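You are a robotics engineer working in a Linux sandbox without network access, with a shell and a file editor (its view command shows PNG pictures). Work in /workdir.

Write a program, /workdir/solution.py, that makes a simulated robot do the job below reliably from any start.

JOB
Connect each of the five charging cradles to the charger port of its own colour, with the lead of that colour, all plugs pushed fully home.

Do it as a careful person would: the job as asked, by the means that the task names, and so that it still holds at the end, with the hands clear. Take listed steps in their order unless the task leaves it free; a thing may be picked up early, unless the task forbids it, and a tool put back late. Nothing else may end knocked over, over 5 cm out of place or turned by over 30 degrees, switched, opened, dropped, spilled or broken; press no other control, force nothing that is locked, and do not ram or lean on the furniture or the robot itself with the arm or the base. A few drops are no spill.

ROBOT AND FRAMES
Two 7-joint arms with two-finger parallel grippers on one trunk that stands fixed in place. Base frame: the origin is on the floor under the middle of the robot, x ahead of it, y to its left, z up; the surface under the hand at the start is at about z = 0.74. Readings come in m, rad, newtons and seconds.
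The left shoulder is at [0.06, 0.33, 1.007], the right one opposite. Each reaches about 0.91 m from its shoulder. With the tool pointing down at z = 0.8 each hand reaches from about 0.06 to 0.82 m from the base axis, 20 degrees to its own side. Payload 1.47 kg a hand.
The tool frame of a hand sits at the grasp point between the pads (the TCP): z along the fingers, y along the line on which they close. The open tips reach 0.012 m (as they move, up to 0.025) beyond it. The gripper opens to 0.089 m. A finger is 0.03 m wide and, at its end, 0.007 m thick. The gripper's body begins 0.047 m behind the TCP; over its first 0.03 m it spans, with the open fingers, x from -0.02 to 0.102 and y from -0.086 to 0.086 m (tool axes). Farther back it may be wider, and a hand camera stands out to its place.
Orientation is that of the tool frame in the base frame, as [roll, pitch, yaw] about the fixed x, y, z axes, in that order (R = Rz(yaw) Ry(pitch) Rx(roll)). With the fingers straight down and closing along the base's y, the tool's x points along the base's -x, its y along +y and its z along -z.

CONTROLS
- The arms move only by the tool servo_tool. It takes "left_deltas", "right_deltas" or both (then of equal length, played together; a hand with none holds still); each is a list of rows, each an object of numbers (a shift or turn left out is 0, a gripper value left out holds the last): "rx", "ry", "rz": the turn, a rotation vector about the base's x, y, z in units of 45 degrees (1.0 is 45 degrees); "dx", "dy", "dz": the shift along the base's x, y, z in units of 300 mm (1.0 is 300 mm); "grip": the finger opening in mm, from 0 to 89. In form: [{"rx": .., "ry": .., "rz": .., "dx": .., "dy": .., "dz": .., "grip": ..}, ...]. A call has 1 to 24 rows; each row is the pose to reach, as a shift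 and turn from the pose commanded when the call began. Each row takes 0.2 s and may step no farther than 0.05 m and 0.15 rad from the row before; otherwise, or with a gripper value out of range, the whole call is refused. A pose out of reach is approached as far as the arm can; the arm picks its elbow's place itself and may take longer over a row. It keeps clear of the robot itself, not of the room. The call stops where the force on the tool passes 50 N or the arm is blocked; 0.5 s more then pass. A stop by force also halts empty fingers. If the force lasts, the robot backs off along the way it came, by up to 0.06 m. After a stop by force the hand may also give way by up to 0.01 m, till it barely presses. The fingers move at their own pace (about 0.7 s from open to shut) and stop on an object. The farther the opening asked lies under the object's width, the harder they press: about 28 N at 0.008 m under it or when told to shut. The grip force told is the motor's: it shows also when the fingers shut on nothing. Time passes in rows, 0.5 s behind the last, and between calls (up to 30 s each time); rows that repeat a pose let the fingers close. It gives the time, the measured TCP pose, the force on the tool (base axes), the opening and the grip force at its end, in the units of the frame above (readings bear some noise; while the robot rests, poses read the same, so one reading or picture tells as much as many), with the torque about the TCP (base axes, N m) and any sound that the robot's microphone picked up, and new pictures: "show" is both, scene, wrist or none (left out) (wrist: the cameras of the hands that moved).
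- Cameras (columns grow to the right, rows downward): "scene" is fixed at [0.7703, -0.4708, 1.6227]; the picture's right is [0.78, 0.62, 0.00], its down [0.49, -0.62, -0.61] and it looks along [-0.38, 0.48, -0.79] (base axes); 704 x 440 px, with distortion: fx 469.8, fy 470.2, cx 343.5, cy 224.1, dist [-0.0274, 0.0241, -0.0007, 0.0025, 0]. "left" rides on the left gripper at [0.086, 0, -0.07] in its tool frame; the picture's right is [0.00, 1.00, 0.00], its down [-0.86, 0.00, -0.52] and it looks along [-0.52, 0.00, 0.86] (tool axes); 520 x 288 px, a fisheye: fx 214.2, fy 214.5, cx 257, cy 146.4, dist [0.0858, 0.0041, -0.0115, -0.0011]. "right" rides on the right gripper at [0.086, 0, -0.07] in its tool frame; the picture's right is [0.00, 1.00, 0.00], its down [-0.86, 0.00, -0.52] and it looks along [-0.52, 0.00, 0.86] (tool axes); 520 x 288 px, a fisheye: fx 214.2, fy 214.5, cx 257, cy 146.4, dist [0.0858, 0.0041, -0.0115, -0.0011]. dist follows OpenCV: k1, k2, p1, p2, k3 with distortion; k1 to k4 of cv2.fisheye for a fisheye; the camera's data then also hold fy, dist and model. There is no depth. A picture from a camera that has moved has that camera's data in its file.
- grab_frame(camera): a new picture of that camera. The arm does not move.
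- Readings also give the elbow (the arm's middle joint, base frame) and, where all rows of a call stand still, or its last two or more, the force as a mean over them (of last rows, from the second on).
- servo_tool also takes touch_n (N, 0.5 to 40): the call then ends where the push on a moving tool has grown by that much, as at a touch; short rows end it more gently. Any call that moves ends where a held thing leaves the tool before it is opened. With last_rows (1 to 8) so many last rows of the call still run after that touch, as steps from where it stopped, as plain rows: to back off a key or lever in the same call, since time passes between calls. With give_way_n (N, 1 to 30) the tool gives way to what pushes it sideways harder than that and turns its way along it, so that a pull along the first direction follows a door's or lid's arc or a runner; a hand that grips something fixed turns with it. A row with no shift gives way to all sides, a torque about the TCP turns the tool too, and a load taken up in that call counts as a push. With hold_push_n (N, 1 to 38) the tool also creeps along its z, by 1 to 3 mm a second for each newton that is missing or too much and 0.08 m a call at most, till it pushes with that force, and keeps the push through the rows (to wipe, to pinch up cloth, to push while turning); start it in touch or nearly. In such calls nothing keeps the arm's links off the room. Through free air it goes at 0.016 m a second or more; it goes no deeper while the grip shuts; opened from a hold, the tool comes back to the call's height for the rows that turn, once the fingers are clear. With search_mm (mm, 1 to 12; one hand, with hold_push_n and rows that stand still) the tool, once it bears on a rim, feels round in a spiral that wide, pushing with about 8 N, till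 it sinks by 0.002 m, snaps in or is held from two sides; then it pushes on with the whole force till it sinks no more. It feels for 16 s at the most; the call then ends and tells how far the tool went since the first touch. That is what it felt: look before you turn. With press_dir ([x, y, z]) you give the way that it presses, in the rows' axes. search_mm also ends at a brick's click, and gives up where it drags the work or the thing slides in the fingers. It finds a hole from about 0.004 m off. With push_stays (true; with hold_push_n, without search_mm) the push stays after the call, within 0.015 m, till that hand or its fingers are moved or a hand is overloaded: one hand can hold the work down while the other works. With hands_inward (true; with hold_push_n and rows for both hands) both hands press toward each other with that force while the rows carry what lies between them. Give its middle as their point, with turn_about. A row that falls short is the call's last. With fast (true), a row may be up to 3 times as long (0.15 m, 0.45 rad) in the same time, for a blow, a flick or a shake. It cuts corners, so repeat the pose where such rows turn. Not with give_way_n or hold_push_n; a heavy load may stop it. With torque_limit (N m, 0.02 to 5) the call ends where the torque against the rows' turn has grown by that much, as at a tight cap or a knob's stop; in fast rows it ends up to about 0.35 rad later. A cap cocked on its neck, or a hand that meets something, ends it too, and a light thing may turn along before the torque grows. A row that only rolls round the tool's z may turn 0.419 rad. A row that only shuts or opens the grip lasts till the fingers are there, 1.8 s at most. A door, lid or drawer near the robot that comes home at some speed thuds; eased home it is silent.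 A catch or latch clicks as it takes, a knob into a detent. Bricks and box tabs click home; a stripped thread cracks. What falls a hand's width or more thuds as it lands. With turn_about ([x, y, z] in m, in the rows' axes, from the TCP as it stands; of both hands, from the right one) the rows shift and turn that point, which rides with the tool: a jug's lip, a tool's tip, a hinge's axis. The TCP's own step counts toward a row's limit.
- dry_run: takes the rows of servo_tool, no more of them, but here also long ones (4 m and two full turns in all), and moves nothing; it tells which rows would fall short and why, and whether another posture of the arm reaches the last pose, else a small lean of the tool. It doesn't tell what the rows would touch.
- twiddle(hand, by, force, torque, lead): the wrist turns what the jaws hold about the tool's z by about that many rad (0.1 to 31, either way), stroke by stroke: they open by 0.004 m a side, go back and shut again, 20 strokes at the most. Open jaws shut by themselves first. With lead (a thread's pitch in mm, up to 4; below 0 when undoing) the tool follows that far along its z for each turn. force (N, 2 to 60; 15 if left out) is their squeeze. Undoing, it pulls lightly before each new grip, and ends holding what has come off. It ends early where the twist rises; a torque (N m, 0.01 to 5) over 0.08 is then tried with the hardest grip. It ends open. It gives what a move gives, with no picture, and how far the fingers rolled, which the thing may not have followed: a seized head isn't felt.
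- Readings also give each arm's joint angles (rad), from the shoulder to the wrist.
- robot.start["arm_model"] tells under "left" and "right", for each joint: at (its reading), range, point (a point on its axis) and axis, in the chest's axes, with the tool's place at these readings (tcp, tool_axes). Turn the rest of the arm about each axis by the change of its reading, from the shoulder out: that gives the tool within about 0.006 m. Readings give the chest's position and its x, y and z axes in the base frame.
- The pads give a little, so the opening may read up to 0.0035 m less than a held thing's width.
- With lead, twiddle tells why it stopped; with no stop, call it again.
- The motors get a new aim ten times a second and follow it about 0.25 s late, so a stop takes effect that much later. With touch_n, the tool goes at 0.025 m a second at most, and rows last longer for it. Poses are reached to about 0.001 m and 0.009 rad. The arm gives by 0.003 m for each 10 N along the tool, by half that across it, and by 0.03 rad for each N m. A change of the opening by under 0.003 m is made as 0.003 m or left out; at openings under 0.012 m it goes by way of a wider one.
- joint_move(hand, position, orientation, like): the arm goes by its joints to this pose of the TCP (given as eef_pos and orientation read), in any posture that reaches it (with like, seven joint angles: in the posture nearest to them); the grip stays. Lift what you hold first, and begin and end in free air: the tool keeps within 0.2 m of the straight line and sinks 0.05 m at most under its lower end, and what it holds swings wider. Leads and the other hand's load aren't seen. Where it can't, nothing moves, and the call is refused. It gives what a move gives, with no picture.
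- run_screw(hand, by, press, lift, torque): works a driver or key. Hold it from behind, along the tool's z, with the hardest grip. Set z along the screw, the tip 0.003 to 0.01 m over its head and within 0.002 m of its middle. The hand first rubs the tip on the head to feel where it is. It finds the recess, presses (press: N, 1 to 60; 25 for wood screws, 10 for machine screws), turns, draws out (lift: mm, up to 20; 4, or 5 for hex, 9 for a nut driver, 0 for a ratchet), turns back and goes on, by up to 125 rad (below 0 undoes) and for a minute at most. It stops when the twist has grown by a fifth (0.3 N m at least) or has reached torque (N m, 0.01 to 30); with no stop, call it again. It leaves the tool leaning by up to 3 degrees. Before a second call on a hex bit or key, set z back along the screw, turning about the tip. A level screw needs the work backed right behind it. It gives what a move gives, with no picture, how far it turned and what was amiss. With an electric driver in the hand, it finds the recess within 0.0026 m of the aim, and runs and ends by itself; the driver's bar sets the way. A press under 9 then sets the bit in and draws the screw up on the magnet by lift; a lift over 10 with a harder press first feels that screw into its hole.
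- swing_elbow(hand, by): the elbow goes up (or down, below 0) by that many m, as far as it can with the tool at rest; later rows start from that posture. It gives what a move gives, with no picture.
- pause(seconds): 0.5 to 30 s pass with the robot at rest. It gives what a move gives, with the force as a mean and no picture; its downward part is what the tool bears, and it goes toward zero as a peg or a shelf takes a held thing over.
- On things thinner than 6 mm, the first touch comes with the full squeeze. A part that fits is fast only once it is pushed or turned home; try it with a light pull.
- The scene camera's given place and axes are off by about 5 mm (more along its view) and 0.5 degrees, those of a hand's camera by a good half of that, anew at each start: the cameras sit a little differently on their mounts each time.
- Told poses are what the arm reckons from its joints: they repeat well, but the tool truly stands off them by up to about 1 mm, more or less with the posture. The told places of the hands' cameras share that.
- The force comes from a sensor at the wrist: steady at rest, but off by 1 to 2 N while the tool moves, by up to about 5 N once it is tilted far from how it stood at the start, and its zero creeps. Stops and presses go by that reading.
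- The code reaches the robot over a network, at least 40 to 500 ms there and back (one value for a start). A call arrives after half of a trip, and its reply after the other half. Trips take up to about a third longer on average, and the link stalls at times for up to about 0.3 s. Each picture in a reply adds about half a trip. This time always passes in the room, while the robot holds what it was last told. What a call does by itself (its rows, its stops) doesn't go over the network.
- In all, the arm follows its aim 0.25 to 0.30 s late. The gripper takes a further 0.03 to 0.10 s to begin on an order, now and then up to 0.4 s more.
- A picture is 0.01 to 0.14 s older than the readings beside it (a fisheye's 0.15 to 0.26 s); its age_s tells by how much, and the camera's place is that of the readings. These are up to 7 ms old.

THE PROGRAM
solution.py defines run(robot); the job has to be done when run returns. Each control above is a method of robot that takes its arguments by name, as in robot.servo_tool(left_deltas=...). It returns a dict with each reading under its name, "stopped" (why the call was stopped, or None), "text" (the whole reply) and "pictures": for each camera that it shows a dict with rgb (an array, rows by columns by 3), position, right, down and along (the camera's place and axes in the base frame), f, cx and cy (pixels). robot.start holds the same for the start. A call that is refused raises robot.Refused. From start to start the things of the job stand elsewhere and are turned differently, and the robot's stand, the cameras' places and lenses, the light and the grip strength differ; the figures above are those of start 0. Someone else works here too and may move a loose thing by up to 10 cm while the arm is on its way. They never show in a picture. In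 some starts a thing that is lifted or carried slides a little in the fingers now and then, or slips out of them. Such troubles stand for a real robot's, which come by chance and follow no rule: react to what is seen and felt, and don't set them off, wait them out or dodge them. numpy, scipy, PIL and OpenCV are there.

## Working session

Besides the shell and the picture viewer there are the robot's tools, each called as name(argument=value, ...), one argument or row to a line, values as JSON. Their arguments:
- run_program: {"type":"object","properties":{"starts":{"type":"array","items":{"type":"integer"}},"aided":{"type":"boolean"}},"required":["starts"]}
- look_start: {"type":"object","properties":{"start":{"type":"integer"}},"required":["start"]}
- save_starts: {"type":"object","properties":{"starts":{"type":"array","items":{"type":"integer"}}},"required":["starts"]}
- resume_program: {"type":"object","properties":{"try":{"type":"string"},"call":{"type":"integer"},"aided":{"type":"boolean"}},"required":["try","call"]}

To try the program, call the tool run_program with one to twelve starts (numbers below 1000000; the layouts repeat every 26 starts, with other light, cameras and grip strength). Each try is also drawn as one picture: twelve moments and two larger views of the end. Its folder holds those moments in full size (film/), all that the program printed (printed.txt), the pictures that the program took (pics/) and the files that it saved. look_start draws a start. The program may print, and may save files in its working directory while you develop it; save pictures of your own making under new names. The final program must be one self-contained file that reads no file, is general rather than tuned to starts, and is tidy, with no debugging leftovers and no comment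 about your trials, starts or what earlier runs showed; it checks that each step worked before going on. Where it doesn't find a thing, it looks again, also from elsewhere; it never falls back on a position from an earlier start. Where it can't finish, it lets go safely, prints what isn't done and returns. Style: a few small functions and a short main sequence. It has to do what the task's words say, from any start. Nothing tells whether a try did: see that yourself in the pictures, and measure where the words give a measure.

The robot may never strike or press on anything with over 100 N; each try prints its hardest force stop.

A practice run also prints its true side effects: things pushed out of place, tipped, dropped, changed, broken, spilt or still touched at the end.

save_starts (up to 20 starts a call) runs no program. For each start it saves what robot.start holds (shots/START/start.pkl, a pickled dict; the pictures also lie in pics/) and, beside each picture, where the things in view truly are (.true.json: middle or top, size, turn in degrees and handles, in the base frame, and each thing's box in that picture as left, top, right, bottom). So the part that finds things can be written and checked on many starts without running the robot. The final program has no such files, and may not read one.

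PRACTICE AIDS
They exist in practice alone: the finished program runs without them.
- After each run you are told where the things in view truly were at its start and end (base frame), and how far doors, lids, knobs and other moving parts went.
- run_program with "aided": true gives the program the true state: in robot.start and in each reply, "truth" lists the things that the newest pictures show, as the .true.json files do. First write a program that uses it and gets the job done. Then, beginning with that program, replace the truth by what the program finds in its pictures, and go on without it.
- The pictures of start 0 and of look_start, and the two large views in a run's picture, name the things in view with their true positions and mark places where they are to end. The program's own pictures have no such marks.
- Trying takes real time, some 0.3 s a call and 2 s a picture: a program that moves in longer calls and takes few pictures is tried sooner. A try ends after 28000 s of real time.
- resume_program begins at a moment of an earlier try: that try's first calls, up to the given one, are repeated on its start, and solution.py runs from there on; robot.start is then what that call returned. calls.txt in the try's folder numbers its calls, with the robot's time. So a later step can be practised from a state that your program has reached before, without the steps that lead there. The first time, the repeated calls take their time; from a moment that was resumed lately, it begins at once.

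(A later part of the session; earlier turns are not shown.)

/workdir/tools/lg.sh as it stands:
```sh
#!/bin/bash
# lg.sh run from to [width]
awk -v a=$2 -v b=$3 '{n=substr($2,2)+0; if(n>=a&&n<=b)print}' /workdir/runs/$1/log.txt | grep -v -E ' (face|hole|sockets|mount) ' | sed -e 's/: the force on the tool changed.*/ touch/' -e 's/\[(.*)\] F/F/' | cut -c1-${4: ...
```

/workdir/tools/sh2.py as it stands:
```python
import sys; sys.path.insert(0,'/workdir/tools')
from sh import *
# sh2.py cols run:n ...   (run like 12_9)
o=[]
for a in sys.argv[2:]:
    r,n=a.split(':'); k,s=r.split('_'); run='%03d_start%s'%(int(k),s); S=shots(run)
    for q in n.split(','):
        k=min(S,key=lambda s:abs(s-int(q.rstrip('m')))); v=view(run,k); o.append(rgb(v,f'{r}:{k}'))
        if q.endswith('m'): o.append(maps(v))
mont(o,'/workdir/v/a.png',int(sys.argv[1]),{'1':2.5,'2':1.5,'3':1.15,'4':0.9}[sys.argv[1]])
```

run_program(
  starts=[116,142,118,121,122,123,124,125,126,127,128,129],
  aided=true,
)

```text
start 116: the program ran to its end; ended at 2018 s after 1232 calls; force stops 0; side effects: none; picture: runs/023_start116/film.png
truly, at the start (base frame, m): red lead middle [0.416, 0.158, 0.744]; red plug middle [0.527, 0.191, 0.746], turned -97.0 degrees; red plug middle [0.549, 0.144, 0.746], turned -87.0 degrees; blue lead middle [0.445, -0.223, 0.742]; blue plug middle [0.566, -0.256, 0.746], turned -117.0 degrees; blue plug middle [0.544, -0.299, 0.746], turned -118.0 degrees; green lead middle [0.402, 0.13, 0.743]; green plug middle [0.525, 0.103, 0.746], turned -116.0 degrees; green plug middle [0.504, 0.058, 0.746], turned -106.0 degrees; yellow lead middle [0.455, 0.289, 0.742]; yellow plug middle [0.541, 0.38, 0.746], turned -55.0 degrees; yellow plug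 middle [0.569, 0.341, 0.746], turned -55.0 degrees; black lead middle [0.341, -0.152, 0.743]; black plug middle [0.467, -0.101, 0.746], turned -74.0 degrees; black plug middle [0.448, -0.131, 0.746], turned -62.0 degrees; electric corkscrew middle [0.706, 0.16, 0.824], turned -90.0 degrees
truly, at the end (base frame, m): red lead middle [0.535, 0.183, 0.759]; red plug middle [0.6, 0.35, 0.776], turned -89.0 degrees; red plug middle [0.6, 0.036, 0.776], turned -55.0 degrees; blue lead middle [0.529, 0.099, 0.771]; blue plug middle [0.6, -0.036, 0.776], turned -90.0 degrees; blue plug middle [0.6, 0.255, 0.776], turned -90.0 degrees; green lead middle [0.531, 0.079, 0.759]; green plug middle [0.6, -0.072, 0.776], turned -91.0 degrees; green plug middle [0.6, 0.16, 0.776], turned -90.0 degrees; yellow lead middle [0.494, -0.037, 0.759]; yellow plug middle [0.6, 0.072, 0.776], turned -90.0 degrees; yellow plug middle [0.6, -0.16, 0.776], turned -90.0 degrees; black lead middle [0.497, -0.127, 0.754]; black plug middle [0.6, 0.0, 0.776], turned -90.0 degrees; black plug middle [0.6, -0.255, 0.776], turned -90.0 degrees; milk whisk middle [0.706, 0.35, 0.828], turned -90.0 degrees
clock 2018 wall 1648 calls 1232

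start 142: the program ran to its end; ended at 3965 s after 2140 calls; force stops 0; side effects: none; picture: runs/023_start142/film.png
truly, at the start (base frame, m): red lead middle [0.416, 0.158, 0.744]; red plug middle [0.527, 0.191, 0.746], turned -97.0 degrees; red plug middle [0.549, 0.144, 0.746], turned -87.0 degrees; blue lead middle [0.445, -0.223, 0.742]; blue plug middle [0.566, -0.256, 0.746], turned -117.0 degrees; blue plug middle [0.544, -0.299, 0.746], turned -118.0 degrees; green lead middle [0.402, 0.13, 0.743]; green plug middle [0.525, 0.103, 0.746], turned -116.0 degrees; green plug middle [0.504, 0.058, 0.746], turned -106.0 degrees; yellow lead middle [0.455, 0.289, 0.742]; yellow plug middle [0.541, 0.38, 0.746], turned -55.0 degrees; yellow plug middle [0.569, 0.341, 0.746], turned -55.0 degrees; black lead middle [0.341, -0.152, 0.743]; black plug middle [0.467, -0.101, 0.746], turned -74.0 degrees; black plug middle [0.448, -0.131, 0.746], turned -62.0 degrees; nutmeg grinder middle [0.706, 0.255, 0.818], turned -90.0 degrees
truly, at the end (base frame, m): red lead middle [0.567, 0.163, 0.773]; red plug middle [0.6, 0.349, 0.776], turned 93.0 degrees; red plug middle [0.6, 0.036, 0.776], turned 90.0 degrees; blue lead middle [0.542, 0.109, 0.769]; blue plug middle [0.6, 0.255, 0.776], turned -169.0 degrees; blue plug middle [0.6, -0.036, 0.776], turned 115.0 degrees; green lead middle [0.572, 0.074, 0.768]; green plug middle [0.6, 0.16, 0.776], turned -90.0 degrees; green plug middle [0.599, -0.07, 0.776], turned -88.0 degrees; yellow lead middle [0.512, -0.042, 0.768]; yellow plug middle [0.6, -0.16, 0.776], turned -130.0 degrees; yellow plug middle [0.6, 0.072, 0.776], turned -90.0 degrees; black lead middle [0.521, -0.129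, 0.758]; black plug middle [0.6, -0.255, 0.776], turned -90.0 degrees; black plug middle [0.6, 0.0, 0.776], turned -90.0 degrees; milk whisk middle [0.706, 0.35, 0.828], turned -90.0 degrees
clock 3965 wall 2954 calls 2140

start 118: the program ran to its end; ended at 1273 s after 843 calls; force stops 0; side effects: none; picture: runs/023_start118/film.png
truly, at the start (base frame, m): red lead middle [0.447, 0.109, 0.742]; red plug middle [0.542, 0.19, 0.746], turned -60.0 degrees; red plug middle [0.566, 0.149, 0.746], turned -60.0 degrees; blue lead middle [0.436, -0.341, 0.742]; blue plug middle [0.548, -0.283, 0.746], turned -73.0 degrees; blue plug middle [0.562, -0.329, 0.746], turned -73.0 degrees; green lead middle [0.454, -0.028, 0.743]; green plug middle [0.561, 0.042, 0.746], turned -61.0 degrees; green plug middle [0.571, 0.002, 0.746], turned -64.0 degrees; yellow lead middle [0.495, 0.289, 0.742]; yellow plug middle [0.607, 0.344, 0.746], turned -75.0 degrees; yellow plug middle [0.62, 0.298, 0.746], turned -75.0 degrees; black lead middle [0.468, -0.113, 0.742]; black plug middle [0.593, -0.123, 0.746], turned -98.0 degrees; black plug middle [0.58, -0.168, 0.746], turned -106.0 degrees; candle lighter middle [0.756, -0.11, 0.832], turned -90.0 degrees
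truly, at the end (base frame, m): red lead middle [0.561, 0.24, 0.758]; red plug middle [0.65, 0.4, 0.776], turned -90.0 degrees; red plug middle [0.65, 0.086, 0.776], turned -90.0 degrees; blue lead middle [0.554, 0.158, 0.76]; blue plug middle [0.65, 0.305, 0.776], turned -90.0 degrees; blue plug middle [0.65, 0.014, 0.776], turned -90.0 degrees; green lead middle [0.546, 0.101, 0.755]; green plug middle [0.65, 0.21, 0.776], turned -90.0 degrees; green plug middle [0.65, -0.022, 0.776], turned -90.0 degrees; yellow lead middle [0.542, 0.008, 0.758]; yellow plug middle [0.65, 0.122, 0.776], turned -90.0 degrees; yellow plug middle [0.65, -0.11, 0.776], turned -90.0 degrees; black lead middle [0.547, -0.077, 0.756]; black plug middle [0.65, 0.05, 0.776], turned -90.0 degrees; black plug middle [0.65, -0.205, 0.776], turned -90.0 degrees; milk whisk middle [0.756, 0.4, 0.828], turned -90.0 degrees
clock 1273 wall 1112 calls 843

start 121: the program ran to its end; ended at 1154 s after 703 calls; force stops 0; side effects: none; picture: runs/023_start121/film.png
truly, at the start (base frame, m): red lead middle [0.432, 0.165, 0.742]; red plug middle [0.551, 0.126, 0.746], turned -120.0 degrees; red plug middle [0.528, 0.084, 0.746], turned -120.0 degrees; blue lead middle [0.504, -0.321, 0.742]; blue plug middle [0.616, -0.377, 0.746], turned -128.0 degrees; blue plug middle [0.587, -0.415, 0.746], turned -128.0 degrees; green lead middle [0.495, -0.037, 0.742]; green plug middle [0.62, -0.028, 0.746], turned -97.0 degrees; green plug middle [0.614, -0.076, 0.746], turned -97.0 degrees; yellow lead middle [0.414, 0.268, 0.742]; yellow plug middle [0.528, 0.32, 0.746], turned -75.0 degrees; yellow plug middle [0.54, 0.274, 0.746], turned -76.0 degrees; black lead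 middle [0.407, -0.126, 0.742]; black plug middle [0.527, -0.092, 0.746], turned -85.0 degrees; black plug middle [0.532, -0.14, 0.746], turned -85.0 degrees; electric corkscrew middle [0.756, 0.11, 0.824], turned -90.0 degrees
truly, at the end (base frame, m): red lead middle [0.562, 0.143, 0.756]; red plug middle [0.65, 0.3, 0.776], turned -90.0 degrees; red plug middle [0.65, -0.014, 0.776], turned -90.0 degrees; blue lead middle [0.554, 0.058, 0.758]; blue plug middle [0.65, 0.205, 0.776], turned -90.0 degrees; blue plug middle [0.65, -0.086, 0.776], turned -90.0 degrees; green lead middle [0.542, -0.007, 0.755]; green plug middle [0.65, 0.11, 0.776], turned -90.0 degrees; green plug middle [0.65, -0.122, 0.776], turned -90.0 degrees; yellow lead middle [0.542, -0.092, 0.757]; yellow plug middle [0.65, 0.022, 0.776], turned -90.0 degrees; yellow plug middle [0.65, -0.21, 0.776], turned -90.0 degrees; black lead middle [0.547, -0.178, 0.755]; black plug middle [0.65, -0.05, 0.776], turned -90.0 degrees; black plug middle [0.65, -0.305, 0.776], turned -90.0 degrees; milk whisk middle [0.756, 0.3, 0.828], turned -90.0 degrees
clock 1154 wall 1032 calls 703

start 122: the program ran to its end; ended at 942 s after 637 calls; force stops 0; side effects: none; picture: runs/023_start122/film.png
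truly, at the start (base frame, m): red lead middle [0.487, 0.109, 0.742]; red plug middle [0.58, 0.194, 0.746], turned -58.0 degrees; red plug middle [0.605, 0.153, 0.746], turned -58.0 degrees; blue lead middle [0.479, -0.327, 0.742]; blue plug middle [0.595, -0.279, 0.746], turned -78.0 degrees; blue plug middle [0.604, -0.326, 0.746], turned -79.0 degrees; green lead middle [0.453, -0.059, 0.742]; green plug middle [0.578, -0.057, 0.746], turned -100.0 degrees; green plug middle [0.57, -0.104, 0.746], turned -100.0 degrees; yellow lead middle [0.376, 0.27, 0.742]; yellow plug middle [0.479, 0.342, 0.746], turned -66.0 degrees; yellow plug middle [0.499, 0.298, 0.746], turned -66.0 degrees; black lead middle [0.468, -0.152, 0.742]; black plug middle [0.591, -0.173, 0.746], turned -110.0 degrees; black plug middle [0.574, -0.218, 0.746], turned -110.0 degrees; candle lighter middle [0.756, -0.16, 0.832], turned -90.0 degrees
truly, at the end (base frame, m): red lead middle [0.562, 0.193, 0.757]; red plug middle [0.65, 0.35, 0.776], turned -90.0 degrees; red plug middle [0.65, 0.036, 0.776], turned -90.0 degrees; blue lead middle [0.554, 0.108, 0.759]; blue plug middle [0.65, 0.255, 0.776], turned -90.0 degrees; blue plug middle [0.65, -0.036, 0.776], turned -90.0 degrees; green lead middle [0.543, 0.044, 0.755]; green plug middle [0.65, 0.16, 0.776], turned -90.0 degrees; green plug middle [0.65, -0.072, 0.776], turned -90.0 degrees; yellow lead middle [0.542, -0.044, 0.757]; yellow plug middle [0.65, 0.072, 0.776], turned -90.0 degrees; yellow plug middle [0.65, -0.16, 0.776], turned -90.0 degrees; black lead middle [0.547, -0.127, 0.757]; black plug middle [0.65, 0.0, 0.776], turned -90.0 degrees; black plug middle [0.65, -0.255, 0.776], turned -90.0 degrees; milk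 whisk middle [0.756, 0.35, 0.828], turned -90.0 degrees
clock 942 wall 934 calls 637

start 123: the program ran to its end; ended at 990 s after 662 calls; force stops 0; side effects: none; picture: runs/023_start123/film.png
truly, at the start (base frame, m): red lead middle [0.434, 0.217, 0.742]; red plug middle [0.551, 0.263, 0.746], turned -79.0 degrees; red plug middle [0.56, 0.216, 0.746], turned -79.0 degrees; blue lead middle [0.439, -0.222, 0.742]; blue plug middle [0.564, -0.235, 0.746], turned -107.0 degrees; blue plug middle [0.55, -0.281, 0.746], turned -107.0 degrees; green lead middle [0.488, 0.006, 0.742]; green plug middle [0.605, 0.051, 0.746], turned -80.0 degrees; green plug middle [0.613, 0.003, 0.746], turned -80.0 degrees; yellow lead middle [0.461, 0.443, 0.742]; yellow plug middle [0.586, 0.446, 0.746], turned -100.0 degrees; yellow plug middle [0.578, 0.399, 0.746], turned -100.0 degrees; black lead middle [0.419, -0.083, 0.742]; black plug middle [0.544, -0.098, 0.746], turned -108.0 degrees; black plug middle [0.529, -0.144, 0.746], turned -108.0 degrees
truly, at the end (base frame, m): red lead middle [0.561, 0.242, 0.757]; red plug middle [0.65, 0.4, 0.776], turned -90.0 degrees; red plug middle [0.65, 0.086, 0.776], turned -90.0 degrees; blue lead middle [0.554, 0.158, 0.758]; blue plug middle [0.65, 0.305, 0.776], turned -90.0 degrees; blue plug middle [0.65, 0.014, 0.776], turned -90.0 degrees; green lead middle [0.543, 0.094, 0.753]; green plug middle [0.65, 0.21, 0.776], turned -90.0 degrees; green plug middle [0.65, -0.022, 0.775], turned -90.0 degrees; yellow lead middle [0.542, 0.009, 0.758]; yellow plug middle [0.65, 0.122, 0.776], turned -90.0 degrees; yellow plug middle [0.65, -0.11, 0.776], turned -90.0 degrees; black lead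 middle [0.547, -0.077, 0.756]; black plug middle [0.65, 0.05, 0.776], turned -90.0 degrees; black plug middle [0.65, -0.205, 0.776], turned -90.0 degrees; milk whisk middle [0.756, 0.4, 0.828], turned -90.0 degrees
clock 990 wall 959 calls 662

start 124: the program ran to its end; ended at 1323 s after 752 calls; force stops 0; side effects: none; picture: runs/023_start124/film.png
truly, at the start (base frame, m): red lead middle [0.541, 0.141, 0.742]; red plug middle [0.654, 0.089, 0.746], turned -126.0 degrees; red plug middle [0.627, 0.049, 0.746], turned -126.0 degrees; blue lead middle [0.568, -0.368, 0.742]; blue plug middle [0.693, -0.364, 0.746], turned -99.0 degrees; blue plug middle [0.685, -0.411, 0.746], turned -99.0 degrees; green lead middle [0.493, 0.018, 0.742]; green plug middle [0.615, -0.011, 0.746], turned -115.0 degrees; green plug middle [0.595, -0.055, 0.746], turned -115.0 degrees; yellow lead middle [0.448, 0.234, 0.743]; yellow plug middle [0.574, 0.236, 0.746], turned -100.0 degrees; yellow plug middle [0.565, 0.187, 0.746], turned -103.0 degrees; black lead middle [0.465, -0.269, 0.742]; black plug middle [0.568, -0.198, 0.746], turned -66.0 degrees; black plug middle [0.587, -0.242, 0.746], turned -66.0 degrees; candle lighter middle [0.806, -0.21, 0.832], turned -90.0 degrees
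truly, at the end (base frame, m): red lead middle [0.611, 0.142, 0.757]; red plug middle [0.7, 0.3, 0.776], turned -90.0 degrees; red plug middle [0.7, -0.014, 0.776], turned -90.0 degrees; blue lead middle [0.604, 0.059, 0.758]; blue plug middle [0.7, 0.205, 0.776], turned -90.0 degrees; blue plug middle [0.7, -0.086, 0.776], turned -90.0 degrees; green lead middle [0.593, -0.005, 0.755]; green plug middle [0.7, 0.11, 0.776], turned -90.0 degrees; green plug middle [0.7, -0.122, 0.776], turned -90.0 degrees; yellow lead middle [0.592, -0.092, 0.758]; yellow plug middle [0.7, 0.022, 0.776], turned -90.0 degrees; yellow plug middle [0.7, -0.21, 0.776], turned -90.0 degrees; black lead middle [0.597, -0.177, 0.755]; black plug middle [0.7, -0.05, 0.776], turned -90.0 degrees; black plug middle [0.7, -0.305, 0.776], turned -90.0 degrees; milk whisk middle [0.806, 0.3, 0.828], turned -90.0 degrees
clock 1323 wall 1090 calls 752

start 125: the program ran to its end; ended at 1331 s after 786 calls; force stops 0; side effects: none; picture: runs/023_start125/film.png
truly, at the start (base frame, m): red lead middle [0.371, 0.255, 0.742]; red plug middle [0.497, 0.249, 0.746], turned -103.0 degrees; red plug middle [0.486, 0.202, 0.746], turned -103.0 degrees; blue lead middle [0.378, -0.213, 0.742]; blue plug middle [0.496, -0.256, 0.746], turned -121.0 degrees; blue plug middle [0.472, -0.298, 0.746], turned -121.0 degrees; green lead middle [0.4, -0.038, 0.742]; green plug middle [0.517, 0.01, 0.746], turned -81.0 degrees; green plug middle [0.524, -0.037, 0.746], turned -82.0 degrees; yellow lead middle [0.387, 0.358, 0.742]; yellow plug middle [0.512, 0.367, 0.746], turned -97.0 degrees; yellow plug middle [0.507, 0.32, 0.746], turned -97.0 degrees; black lead middle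 [0.42, -0.081, 0.744]; black plug middle [0.538, -0.089, 0.746], turned -107.0 degrees; black plug middle [0.541, -0.129, 0.746], turned -111.0 degrees; candle lighter middle [0.706, -0.11, 0.832], turned -90.0 degrees
truly, at the end (base frame, m): red lead middle [0.511, 0.243, 0.757]; red plug middle [0.6, 0.4, 0.776], turned -90.0 degrees; red plug middle [0.6, 0.086, 0.776], turned -90.0 degrees; blue lead middle [0.505, 0.158, 0.759]; blue plug middle [0.6, 0.305, 0.776], turned -90.0 degrees; blue plug middle [0.6, 0.014, 0.776], turned -90.0 degrees; green lead middle [0.493, 0.094, 0.754]; green plug middle [0.6, 0.21, 0.776], turned -90.0 degrees; green plug middle [0.6, -0.022, 0.776], turned -90.0 degrees; yellow lead middle [0.492, 0.008, 0.758]; yellow plug middle [0.6, 0.122, 0.776], turned -90.0 degrees; yellow plug middle [0.6, -0.11, 0.776], turned -90.0 degrees; black lead middle [0.497, -0.077, 0.756]; black plug middle [0.6, 0.05, 0.776], turned -90.0 degrees; black plug middle [0.6, -0.205, 0.776], turned -90.0 degrees; milk whisk middle [0.706, 0.4, 0.828], turned -90.0 degrees
clock 1331 wall 1124 calls 786

start 126: the program ran to its end; ended at 1199 s after 730 calls; force stops 0; side effects: none; picture: runs/023_start126/film.png
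truly, at the start (base frame, m): red lead middle [0.405, 0.223, 0.743]; red plug middle [0.525, 0.232, 0.746], turned -100.0 degrees; red plug middle [0.53, 0.193, 0.746], turned -93.0 degrees; blue lead middle [0.505, -0.353, 0.742]; blue plug middle [0.597, -0.266, 0.746], turned -57.0 degrees; blue plug middle [0.622, -0.307, 0.746], turned -57.0 degrees; green lead middle [0.461, 0.099, 0.742]; green plug middle [0.577, 0.144, 0.746], turned -80.0 degrees; green plug middle [0.586, 0.097, 0.746], turned -80.0 degrees; yellow lead middle [0.479, 0.291, 0.743]; yellow plug middle [0.576, 0.37, 0.746], turned -61.0 degrees; yellow plug middle [0.598, 0.327, 0.746], turned -62.0 degrees; black lead middle [0.484, -0.119, 0.742]; black plug middle [0.609, -0.113, 0.746], turned -99.0 degrees; black plug middle [0.602, -0.161, 0.746], turned -99.0 degrees; honey stirrer middle [0.756, -0.205, 0.831], turned -90.0 degrees
truly, at the end (base frame, m): red lead middle [0.561, 0.244, 0.757]; red plug middle [0.65, 0.4, 0.776], turned -90.0 degrees; red plug middle [0.65, 0.086, 0.776], turned -90.0 degrees; blue lead middle [0.554, 0.158, 0.759]; blue plug middle [0.65, 0.305, 0.776], turned -90.0 degrees; blue plug middle [0.65, 0.014, 0.776], turned -90.0 degrees; green lead middle [0.544, 0.093, 0.754]; green plug middle [0.65, 0.21, 0.776], turned -90.0 degrees; green plug middle [0.65, -0.022, 0.776], turned -90.0 degrees; yellow lead middle [0.544, 0.009, 0.758]; yellow plug middle [0.65, 0.122, 0.776], turned -89.0 degrees; yellow plug middle [0.65, -0.11, 0.776], turned -90.0 degrees; black lead middle [0.547, -0.077, 0.756]; black plug middle [0.65, 0.05, 0.776], turned -90.0 degrees; black plug middle [0.65, -0.205, 0.776], turned -90.0 degrees; milk whisk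 middle [0.756, 0.4, 0.828], turned -90.0 degrees
clock 1199 wall 1071 calls 730

start 127: the program ran to its end; ended at 972 s after 699 calls; force stops 0; side effects: none; picture: runs/023_start127/film.png
truly, at the start (base frame, m): red lead middle [0.429, 0.174, 0.743]; red plug middle [0.551, 0.213, 0.746], turned -80.0 degrees; red plug middle [0.552, 0.173, 0.746], turned -84.0 degrees; blue lead middle [0.406, -0.309, 0.742]; blue plug middle [0.514, -0.245, 0.746], turned -70.0 degrees; blue plug middle [0.53, -0.29, 0.746], turned -70.0 degrees; green lead middle [0.442, 0.12, 0.743]; green plug middle [0.568, 0.11, 0.746], turned -103.0 degrees; green plug middle [0.554, 0.064, 0.746], turned -105.0 degrees; yellow lead middle [0.39, 0.344, 0.742]; yellow plug middle [0.516, 0.343, 0.746], turned -102.0 degrees; yellow plug middle [0.506, 0.296, 0.746], turned -102.0 degrees; black lead middle [0.458, -0.11, 0.742]; black plug middle [0.575, -0.156, 0.746], turned -123.0 degrees; black plug middle [0.549, -0.197, 0.746], turned -123.0 degrees
truly, at the end (base frame, m): red lead middle [0.581, 0.192, 0.762]; red plug middle [0.65, 0.036, 0.776], turned -90.0 degrees; red plug middle [0.65, 0.35, 0.776], turned -90.0 degrees; blue lead middle [0.555, 0.11, 0.758]; blue plug middle [0.65, 0.255, 0.776], turned -89.0 degrees; blue plug middle [0.65, -0.036, 0.776], turned -90.0 degrees; green lead middle [0.557, 0.075, 0.754]; green plug middle [0.65, 0.16, 0.776], turned -90.0 degrees; green plug middle [0.65, -0.072, 0.776], turned -90.0 degrees; yellow lead middle [0.542, -0.045, 0.757]; yellow plug middle [0.65, 0.072, 0.776], turned -89.0 degrees; yellow plug middle [0.65, -0.16, 0.776], turned -89.0 degrees; black lead middle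 [0.547, -0.128, 0.756]; black plug middle [0.65, 0.0, 0.776], turned -90.0 degrees; black plug middle [0.65, -0.255, 0.776], turned -90.0 degrees; milk whisk middle [0.756, 0.35, 0.828], turned -90.0 degrees
clock 972 wall 1002 calls 699

start 128: the program ran to its end; ended at 1142 s after 782 calls; force stops 0; side effects: none; picture: runs/023_start128/film.png
truly, at the start (base frame, m): red lead middle [0.463, 0.164, 0.745]; red plug middle [0.598, 0.165, 0.746], turned -96.0 degrees; red plug middle [0.568, 0.109, 0.746], turned -97.0 degrees; blue lead middle [0.496, -0.368, 0.742]; blue plug middle [0.62, -0.348, 0.746], turned -92.0 degrees; blue plug middle [0.619, -0.396, 0.746], turned -92.0 degrees; green lead middle [0.444, -0.032, 0.742]; green plug middle [0.56, 0.024, 0.746], turned -72.0 degrees; green plug middle [0.566, -0.023, 0.746], turned -77.0 degrees; yellow lead middle [0.495, 0.169, 0.742]; yellow plug middle [0.589, 0.25, 0.746], turned -67.0 degrees; yellow plug middle [0.616, 0.209, 0.746], turned -61.0 degrees; black lead middle [0.432, -0.095, 0.743]; black plug middle [0.557, -0.076, 0.746], turned -89.0 degrees; black plug middle [0.552, -0.122, 0.746], turned -95.0 degrees; candle lighter middle [0.756, -0.16, 0.832], turned -90.0 degrees
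truly, at the end (base frame, m): red lead middle [0.589, 0.192, 0.761]; red plug middle [0.65, 0.036, 0.776], turned -90.0 degrees; red plug middle [0.65, 0.35, 0.776], turned -90.0 degrees; blue lead middle [0.554, 0.107, 0.759]; blue plug middle [0.65, 0.255, 0.776], turned -90.0 degrees; blue plug middle [0.65, -0.036, 0.776], turned -90.0 degrees; green lead middle [0.543, 0.043, 0.756]; green plug middle [0.65, 0.16, 0.776], turned -90.0 degrees; green plug middle [0.65, -0.072, 0.776], turned -90.0 degrees; yellow lead middle [0.542, -0.043, 0.757]; yellow plug middle [0.65, 0.072, 0.776], turned -90.0 degrees; yellow plug middle [0.65, -0.16, 0.776], turned -90.0 degrees; black lead middle [0.547, -0.128, 0.755]; black plug middle [0.65, 0.0, 0.776], turned -90.0 degrees; black plug middle [0.65, -0.255, 0.776], turned -90.0 degrees; milk whisk middle [0.756, 0.35, 0.828], turned -90.0 degrees
clock 1142 wall 1078 calls 782

start 129: the program ran to its end; ended at 1199 s after 701 calls; force stops 0; side effects: none; picture: runs/023_start129/film.png
truly, at the start (base frame, m): red lead middle [0.464, 0.015, 0.742]; red plug middle [0.566, 0.088, 0.746], turned -65.0 degrees; red plug middle [0.586, 0.044, 0.746], turned -66.0 degrees; blue lead middle [0.375, -0.318, 0.742]; blue plug middle [0.5, -0.3, 0.746], turned -93.0 degrees; blue plug middle [0.497, -0.348, 0.746], turned -93.0 degrees; green lead middle [0.455, -0.09, 0.742]; green plug middle [0.57, -0.041, 0.746], turned -78.0 degrees; green plug middle [0.581, -0.088, 0.746], turned -78.0 degrees; yellow lead middle [0.451, 0.317, 0.742]; yellow plug middle [0.571, 0.28, 0.746], turned -118.0 degrees; yellow plug middle [0.548, 0.238, 0.746], turned -118.0 degrees; black lead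 middle [0.454, -0.26, 0.742]; black plug middle [0.579, -0.255, 0.746], turned -99.0 degrees; black plug middle [0.572, -0.302, 0.746], turned -99.0 degrees; candle lighter middle [0.756, -0.26, 0.832], turned -90.0 degrees
truly, at the end (base frame, m): red lead middle [0.561, 0.092, 0.757]; red plug middle [0.65, 0.25, 0.776], turned -91.0 degrees; red plug middle [0.65, -0.064, 0.776], turned -90.0 degrees; blue lead middle [0.554, 0.009, 0.758]; blue plug middle [0.65, 0.155, 0.776], turned -90.0 degrees; blue plug middle [0.65, -0.136, 0.776], turned -91.0 degrees; green lead middle [0.543, -0.055, 0.755]; green plug middle [0.65, 0.06, 0.776], turned -90.0 degrees; green plug middle [0.65, -0.172, 0.776], turned -91.0 degrees; yellow lead middle [0.542, -0.142, 0.758]; yellow plug middle [0.65, -0.028, 0.776], turned -90.0 degrees; yellow plug middle [0.65, -0.26, 0.776], turned -90.0 degrees; black lead middle [0.547, -0.227, 0.756]; black plug middle [0.65, -0.1, 0.776], turned -90.0 degrees; black plug middle [0.65, -0.355, 0.776], turned -90.0 degrees; milk whisk middle [0.756, 0.25, 0.828], turned -90.0 degrees
clock 1199 wall 1054 calls 701
```

```bash
cd /workdir; cp main.py tools/main_v6.py; python tools/res.py 023; python tools/top.py 3 23_142:190,215,250,280,310,350,400,450,520,600,700,850,1000,1300,1700
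```

```text
023_116 ok | uu bX97:h42(w7)DL kC124:S kP157:S rX198:L gP224:(w20) gP244:h-18(w6)Lu gP275:uu(w20) yX307:h42(w7)DL rP332:(w20) rP352:uh-18(w6)L rP382:xxxxxxxxL gC482:(w20) rP502:(w16)xxS rC553:h46(w2)DL rC584:S gC621:xS gP667:S bC701:L bP725:S bC763:uuS yC808:L yP832:uS yC870:uuxxxxxxxxL yC977:uuxxxxxxSu..........=10
023_118 ok | uu rX92:L gC119:S rX157:h120(w0)L rX180:L rX207:L gP234:h58(w3)DL gP262:S kP296:S kC333:S yX369:L yX394:L rP417:S rC453:S bC490:L bP516:S bC549:S yC586:L yP610:S yC644:uuSu..........=10
023_121 ok | uu gX95:L rC120:S rP159:S gX195:L kC220:S kP253:S gP288:Su gC326:S yC358:L yP382:S yC419:S bC452:h46(w6)DL bP478:S bC512:S..........=10
023_122 ok | uu rC89:S rP121:S gC158:S gP193:S kP225:S kC259:S yC293:L bC319:L yP343:S yC377:S bP412:S bC446:uS..........=10
023_123 ok | uu gC92:S gP127:S kP163:S kC196:S yX229:L rC252:S rP286:Su bC327:L bP353:S bC387:S yC424:L yP448:S yC484:S..[6].......=10
023_124 ok | uu kP84:S kC116:S rX150:h42(w7)DL rX177:L gC202:S gP234:S yX273:L yX296:L rP319:S rC352:S bC388:h42(w7)DL bP414:h48(w6)DL bP441:S bC475:S yC512:L yP536:S yC573:S..........=10
023_125 ok | uu gC92:S gP133:S kP169:S kC206:S yX238:L yX266:L rC294:S rP326:S bC360:L bP384:S bC424:uuR!cL bC461:uuh50(w3)DL bC498:S yC532:L yP556:S yC590:uuSu..........=10
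023_126 ok | uu gP92:S gC128:S kP161:S kC194:S yX229:L yX254:L rC277:S rP309:Su bC348:L bP374:h42(w7)DL bP403:S bC442:uS yC480:L yP504:S yC541:S..........=10
023_127 ok | uu gP89:S gC123:S rP156:S rC192:RR(w20)R rC207:RRh46(w6)DL rC236:S kP275:S kC309:S yC346:L bC370:L yP394:S yC426:S bP459:S bC492:h68(w3)DL bC516:S..........=10
023_128 ok | uu gX90:L kC116:S kP150:S yX187:L yX210:h42(w7)DL rC236:(w20) rC257:h-18(w5)L rC282:S rP315:S yX351:L gP377:S gC410:S bC449:L bP473:S bC514:uuS yP559:uS yC602:S..........=10
023_129 ok | uu kP92:S kC132:S rX164:L gC190:S gP224:S yX260:L rP283:S rC320:S bC356:L bP380:S bC421:S yC459:L yP483:S yC516:uuSRu..........=10
023_142 ok | uu bX97:L kC120:h-18(w6)L kC154:S kP187:i0u kP220:i0u rX253:L gP296:(w20) gP337:h-18(w6)L kP383: gP408:(w17)S gC461:S yX496:h46(w6)DL rC521:h-18(w6)L rC545:!cL rC572:h62(w2)DL kP595:(w20) rC619:i0 kP629:h42(w6)DL kP664:i0 rC694:i0 kP723:i0 rP753:xxxxxxS rC866:i0 rC896:i0 rC926:i0 rC956:i0 rC986:i0 rC1021:i0h-18(w14)L kP1061: kP1091: bC1116:L kP1148:i0L kP1181:S bP1217:S bC1251:S rC1284:i0h-18(w14)L yC1306:L yP1330:S yC1366:S rC1399:i0h-18(w14)L rC1421:i0h-18(w14)L rC1448:i0 rC1463:.....[3]...(w0)=9 rC1632:i0 rC1670:i0(w20) rC1691:!c!cL rC1726:i0(w20) rC1760: rC1771:i0h-18(w14)L rC1811:i0 rC1841:i0 rC1871:h62(w2)DL rC1898:h64(w2)DL rC1925:!cL rC1953:S..........=10
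```

View /workdir/v/a.png

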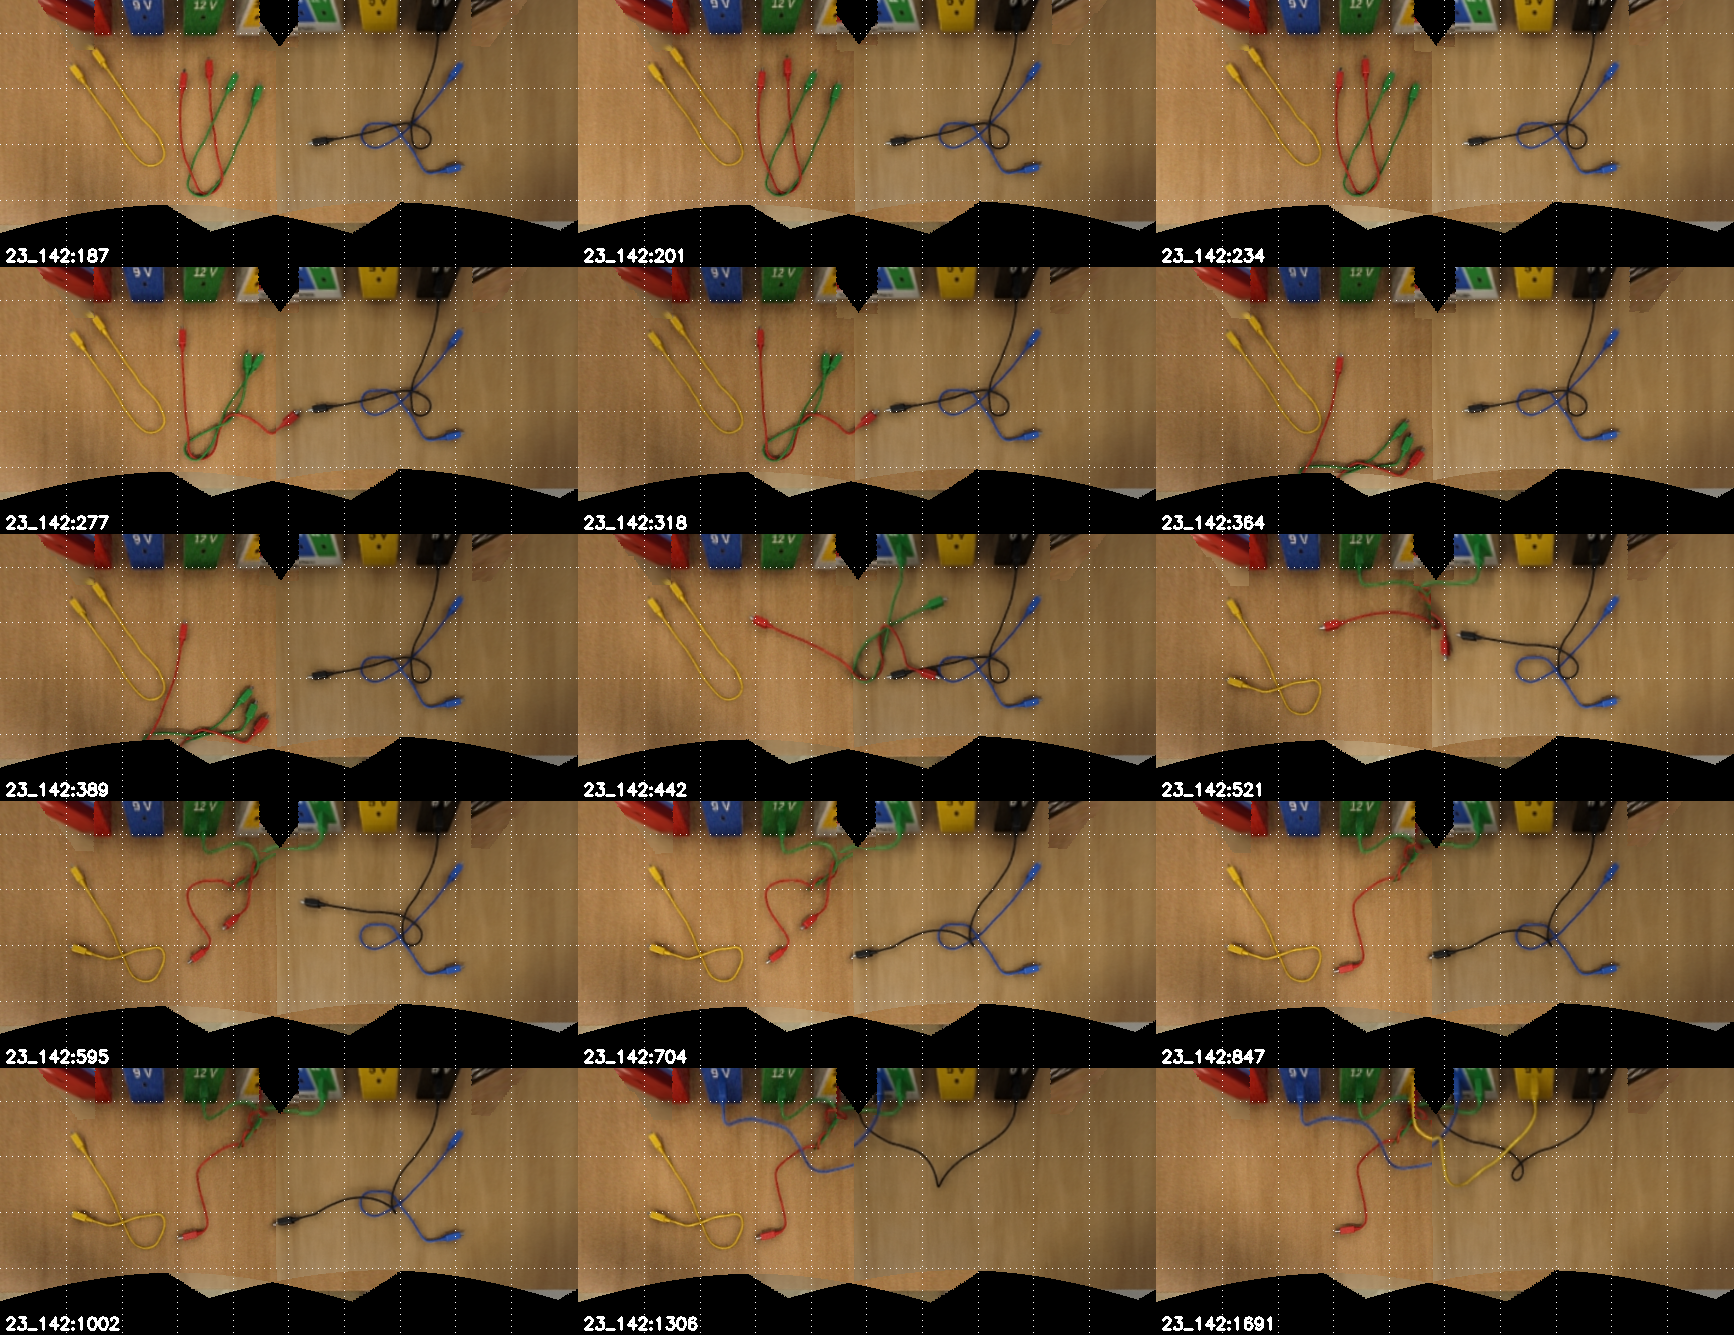

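```bash
cd /workdir; grep mount runs/023_start142/log.txt; tools/lg.sh 023_start142 185 225 220 | grep -v joints; tools/lg.sh 023_start142 860 900 220| grep -v joints;  python tools/sh2.py 3 23_142:192,192m,625,625m,872,872m,1088,1027,1027m
```

```text
  18.9 #14 mount [ 3.9  1.  -9.7  0.  -0.6  0. ]
  40.1 #28 mount [ 1.1 -0.5 -1.6  1.3 -0.1 -0.2]
 307.7 #187 plugs red ['(0.5421 0.1895 -3d q0.97)', '(0.5590 0.1468 3d q0.96)'] | TRUE (0.5399 0.1894 0.746 -7d t90) (0.5620 0.1447 0.746 3d t90)
 307.7 #187 plugs green ['(0.5143 0.0564 -18d q0.96)', '(0.5348 0.0994 -26d q0.96)'] | TRUE (0.5367 0.0973 0.746 -26d t90) (0.5165 0.0544 0.746 -16d t90)
 307.7 #187 plugs blue ['(0.3718 -0.3036 -78d q0.94)', '(0.5528 -0.3042 -36d q0.92)'] | TRUE (0.3691 -0.3036 0.747 -76d t90) (0.5505 -0.3036 0.746 -36d t90)
 307.7 #187 plugs yellow ['(0.5477 0.3861 35d q0.91)', '(0.5754 0.3486 38d q0.84)'] | TRUE (0.5516 0.3875 0.746 35d t90) (0.5796 0.3485 0.746 35d t90)
 307.7 #187 plugs black ['(0.4149 -0.0408 98d q0.86)', '(0.4330 -0.1342 104d q0.66)'] | TRUE (0.6130 -0.2550 0.776 0d t90) (0.4130 -0.0412 0.746 99d t90)
 307.7 #187 effort {'red': 7.0, 'green': 5.0, 'blue': 14.6, 'yellow': 12.4, 'black': 2.5}
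 307.7 #187 MOVE black port (0.4149 -0.0408 98d q0.86) [0.417 0.    0.776] True None
 316.1 #191 inspect left [] | TRUE (0.6130 -0.2550 0.776 0d t90) (0.4130 -0.0412 0.746 99d t90)
 328.6 #198 unwind left [-0.468, -0.377, 0.71, 2.313, 0.267, 1.133, -3.051] [-1.58, 0.695, 2.091, 2.124, -0.592, 1.435, -2.423]
 380.4 #220 plugs red ['(0.5603 0.1475 1d q0.97)', '(0.5426 0.1899 -2d q0.96)'] | TRUE (0.5399 0.1894 0.746 -7d t90) (0.5620 0.1447 0.746 3d t90)
 380.4 #220 plugs green ['(0.5160 0.0562 -16d q0.97)', '(0.5376 0.0987 -26d q0.96)'] | TRUE (0.5367 0.0973 0.746 -26d t90) (0.5165 0.0544 0.746 -16d t90)
 380.4 #220 plugs blue ['(0.3718 -0.3037 -77d q0.95)', '(0.5535 -0.3044 -36d q0.93)'] | TRUE (0.3691 -0.3036 0.747 -76d t90) (0.5505 -0.3036 0.746 -36d t90)
 380.4 #220 plugs yellow ['(0.5495 0.3872 35d q0.94)', '(0.5775 0.3487 36d q0.93)'] | TRUE (0.5516 0.3875 0.746 35d t90) (0.5796 0.3485 0.746 35d t90)
 380.4 #220 plugs black ['(0.4183 -0.0444 97d q0.67)'] | TRUE (0.6130 -0.2550 0.776 0d t90) (0.4130 -0.0412 0.746 99d t90)
 380.4 #220 effort {'red': 7.0, 'green': 5.0, 'blue': 14.6, 'yellow': 12.4, 'black': 3.5}
 380.4 #220 MOVE black port (0.4183 -0.0444 97d q0.67) [0.417 0.    0.776] True None
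 389.4 #224 inspect left [] | TRUE (0.6130 -0.2550 0.776 0d t90) (0.4130 -0.0412 0.746 99d t90)
1705.4 #866 plugs red ['(0.6444 0.0634 9d q0.92)', '(0.6443 0.0062 -9d q0.81)', '(0.5785 0.0747 121d q0.67)', '(0.5960 0.0001 -93d q0.66)'] | TRUE (0.3741 0.1674 0.747 -76d t90) (0.5870 0.0360 0.776 -180d t91)
1705.4 #866 plugs blue ['(0.3720 -0.3031 -77d q0.94)', '(0.5529 -0.3037 -36d q0.93)'] | TRUE (0.3691 -0.3036 0.747 -76d t90) (0.5505 -0.3036 0.746 -36d t90)
1705.4 #866 plugs yellow ['(0.5478 0.3853 32d q0.95)', '(0.4081 0.3855 73d q0.93)'] | TRUE (0.5510 0.3859 0.746 32d t90) (0.4102 0.3873 0.746 71d t88)
1705.4 #866 plugs black [] | TRUE (0.6130 -0.2550 0.776 0d t90) (0.3997 0.0187 0.746 64d t90)
1705.4 #866 effort {'red': 5.8, 'blue': 11.6, 'yellow': 11.9}
1705.4 #866 MOVE red cradle (0.6444 0.0634 9d q0.92) [0.413 0.35  0.776] True None
1713.9 #870 inspect left [] | TRUE (0.3741 0.1674 0.747 -76d t90) (0.5870 0.0360 0.776 -180d t91)
1770.7 #896 plugs red ['(0.6484 0.0064 -6d q0.85)', '(0.6096 0.0001 156d q0.81)', '(0.6066 0.0675 35d q0.66)', '(0.6439 0.0629 9d q0.65)', '(0.5987 0.0907 53d q0.64)', '(0.5967 -0.0011 -93d q0.61)'] | TRUE (0.3741 0.1674
1770.7 #896 plugs blue ['(0.3720 -0.3030 -77d q0.94)', '(0.5526 -0.3037 -37d q0.92)'] | TRUE (0.3691 -0.3036 0.747 -76d t90) (0.5505 -0.3036 0.746 -36d t90)
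1770.7 #896 plugs yellow ['(0.5481 0.3856 32d q0.94)', '(0.4084 0.3861 74d q0.91)'] | TRUE (0.5510 0.3859 0.746 32d t90) (0.4102 0.3873 0.746 71d t88)
1770.7 #896 plugs black ['(0.5980 0.0631 98d q0.62)'] | TRUE (0.6130 -0.2550 0.776 0d t90) (0.3997 0.0187 0.746 64d t90)
1770.7 #896 effort {'red': 7.9, 'blue': 12.6, 'yellow': 12.9, 'black': 9.5}
1770.7 #896 MOVE red cradle (0.6484 0.0064 -6d q0.85) [0.413 0.35  0.776] True None
1778.7 #900 inspect left [] | TRUE (0.3741 0.1674 0.747 -76d t90) (0.5870 0.0360 0.776 -180d t91)
```

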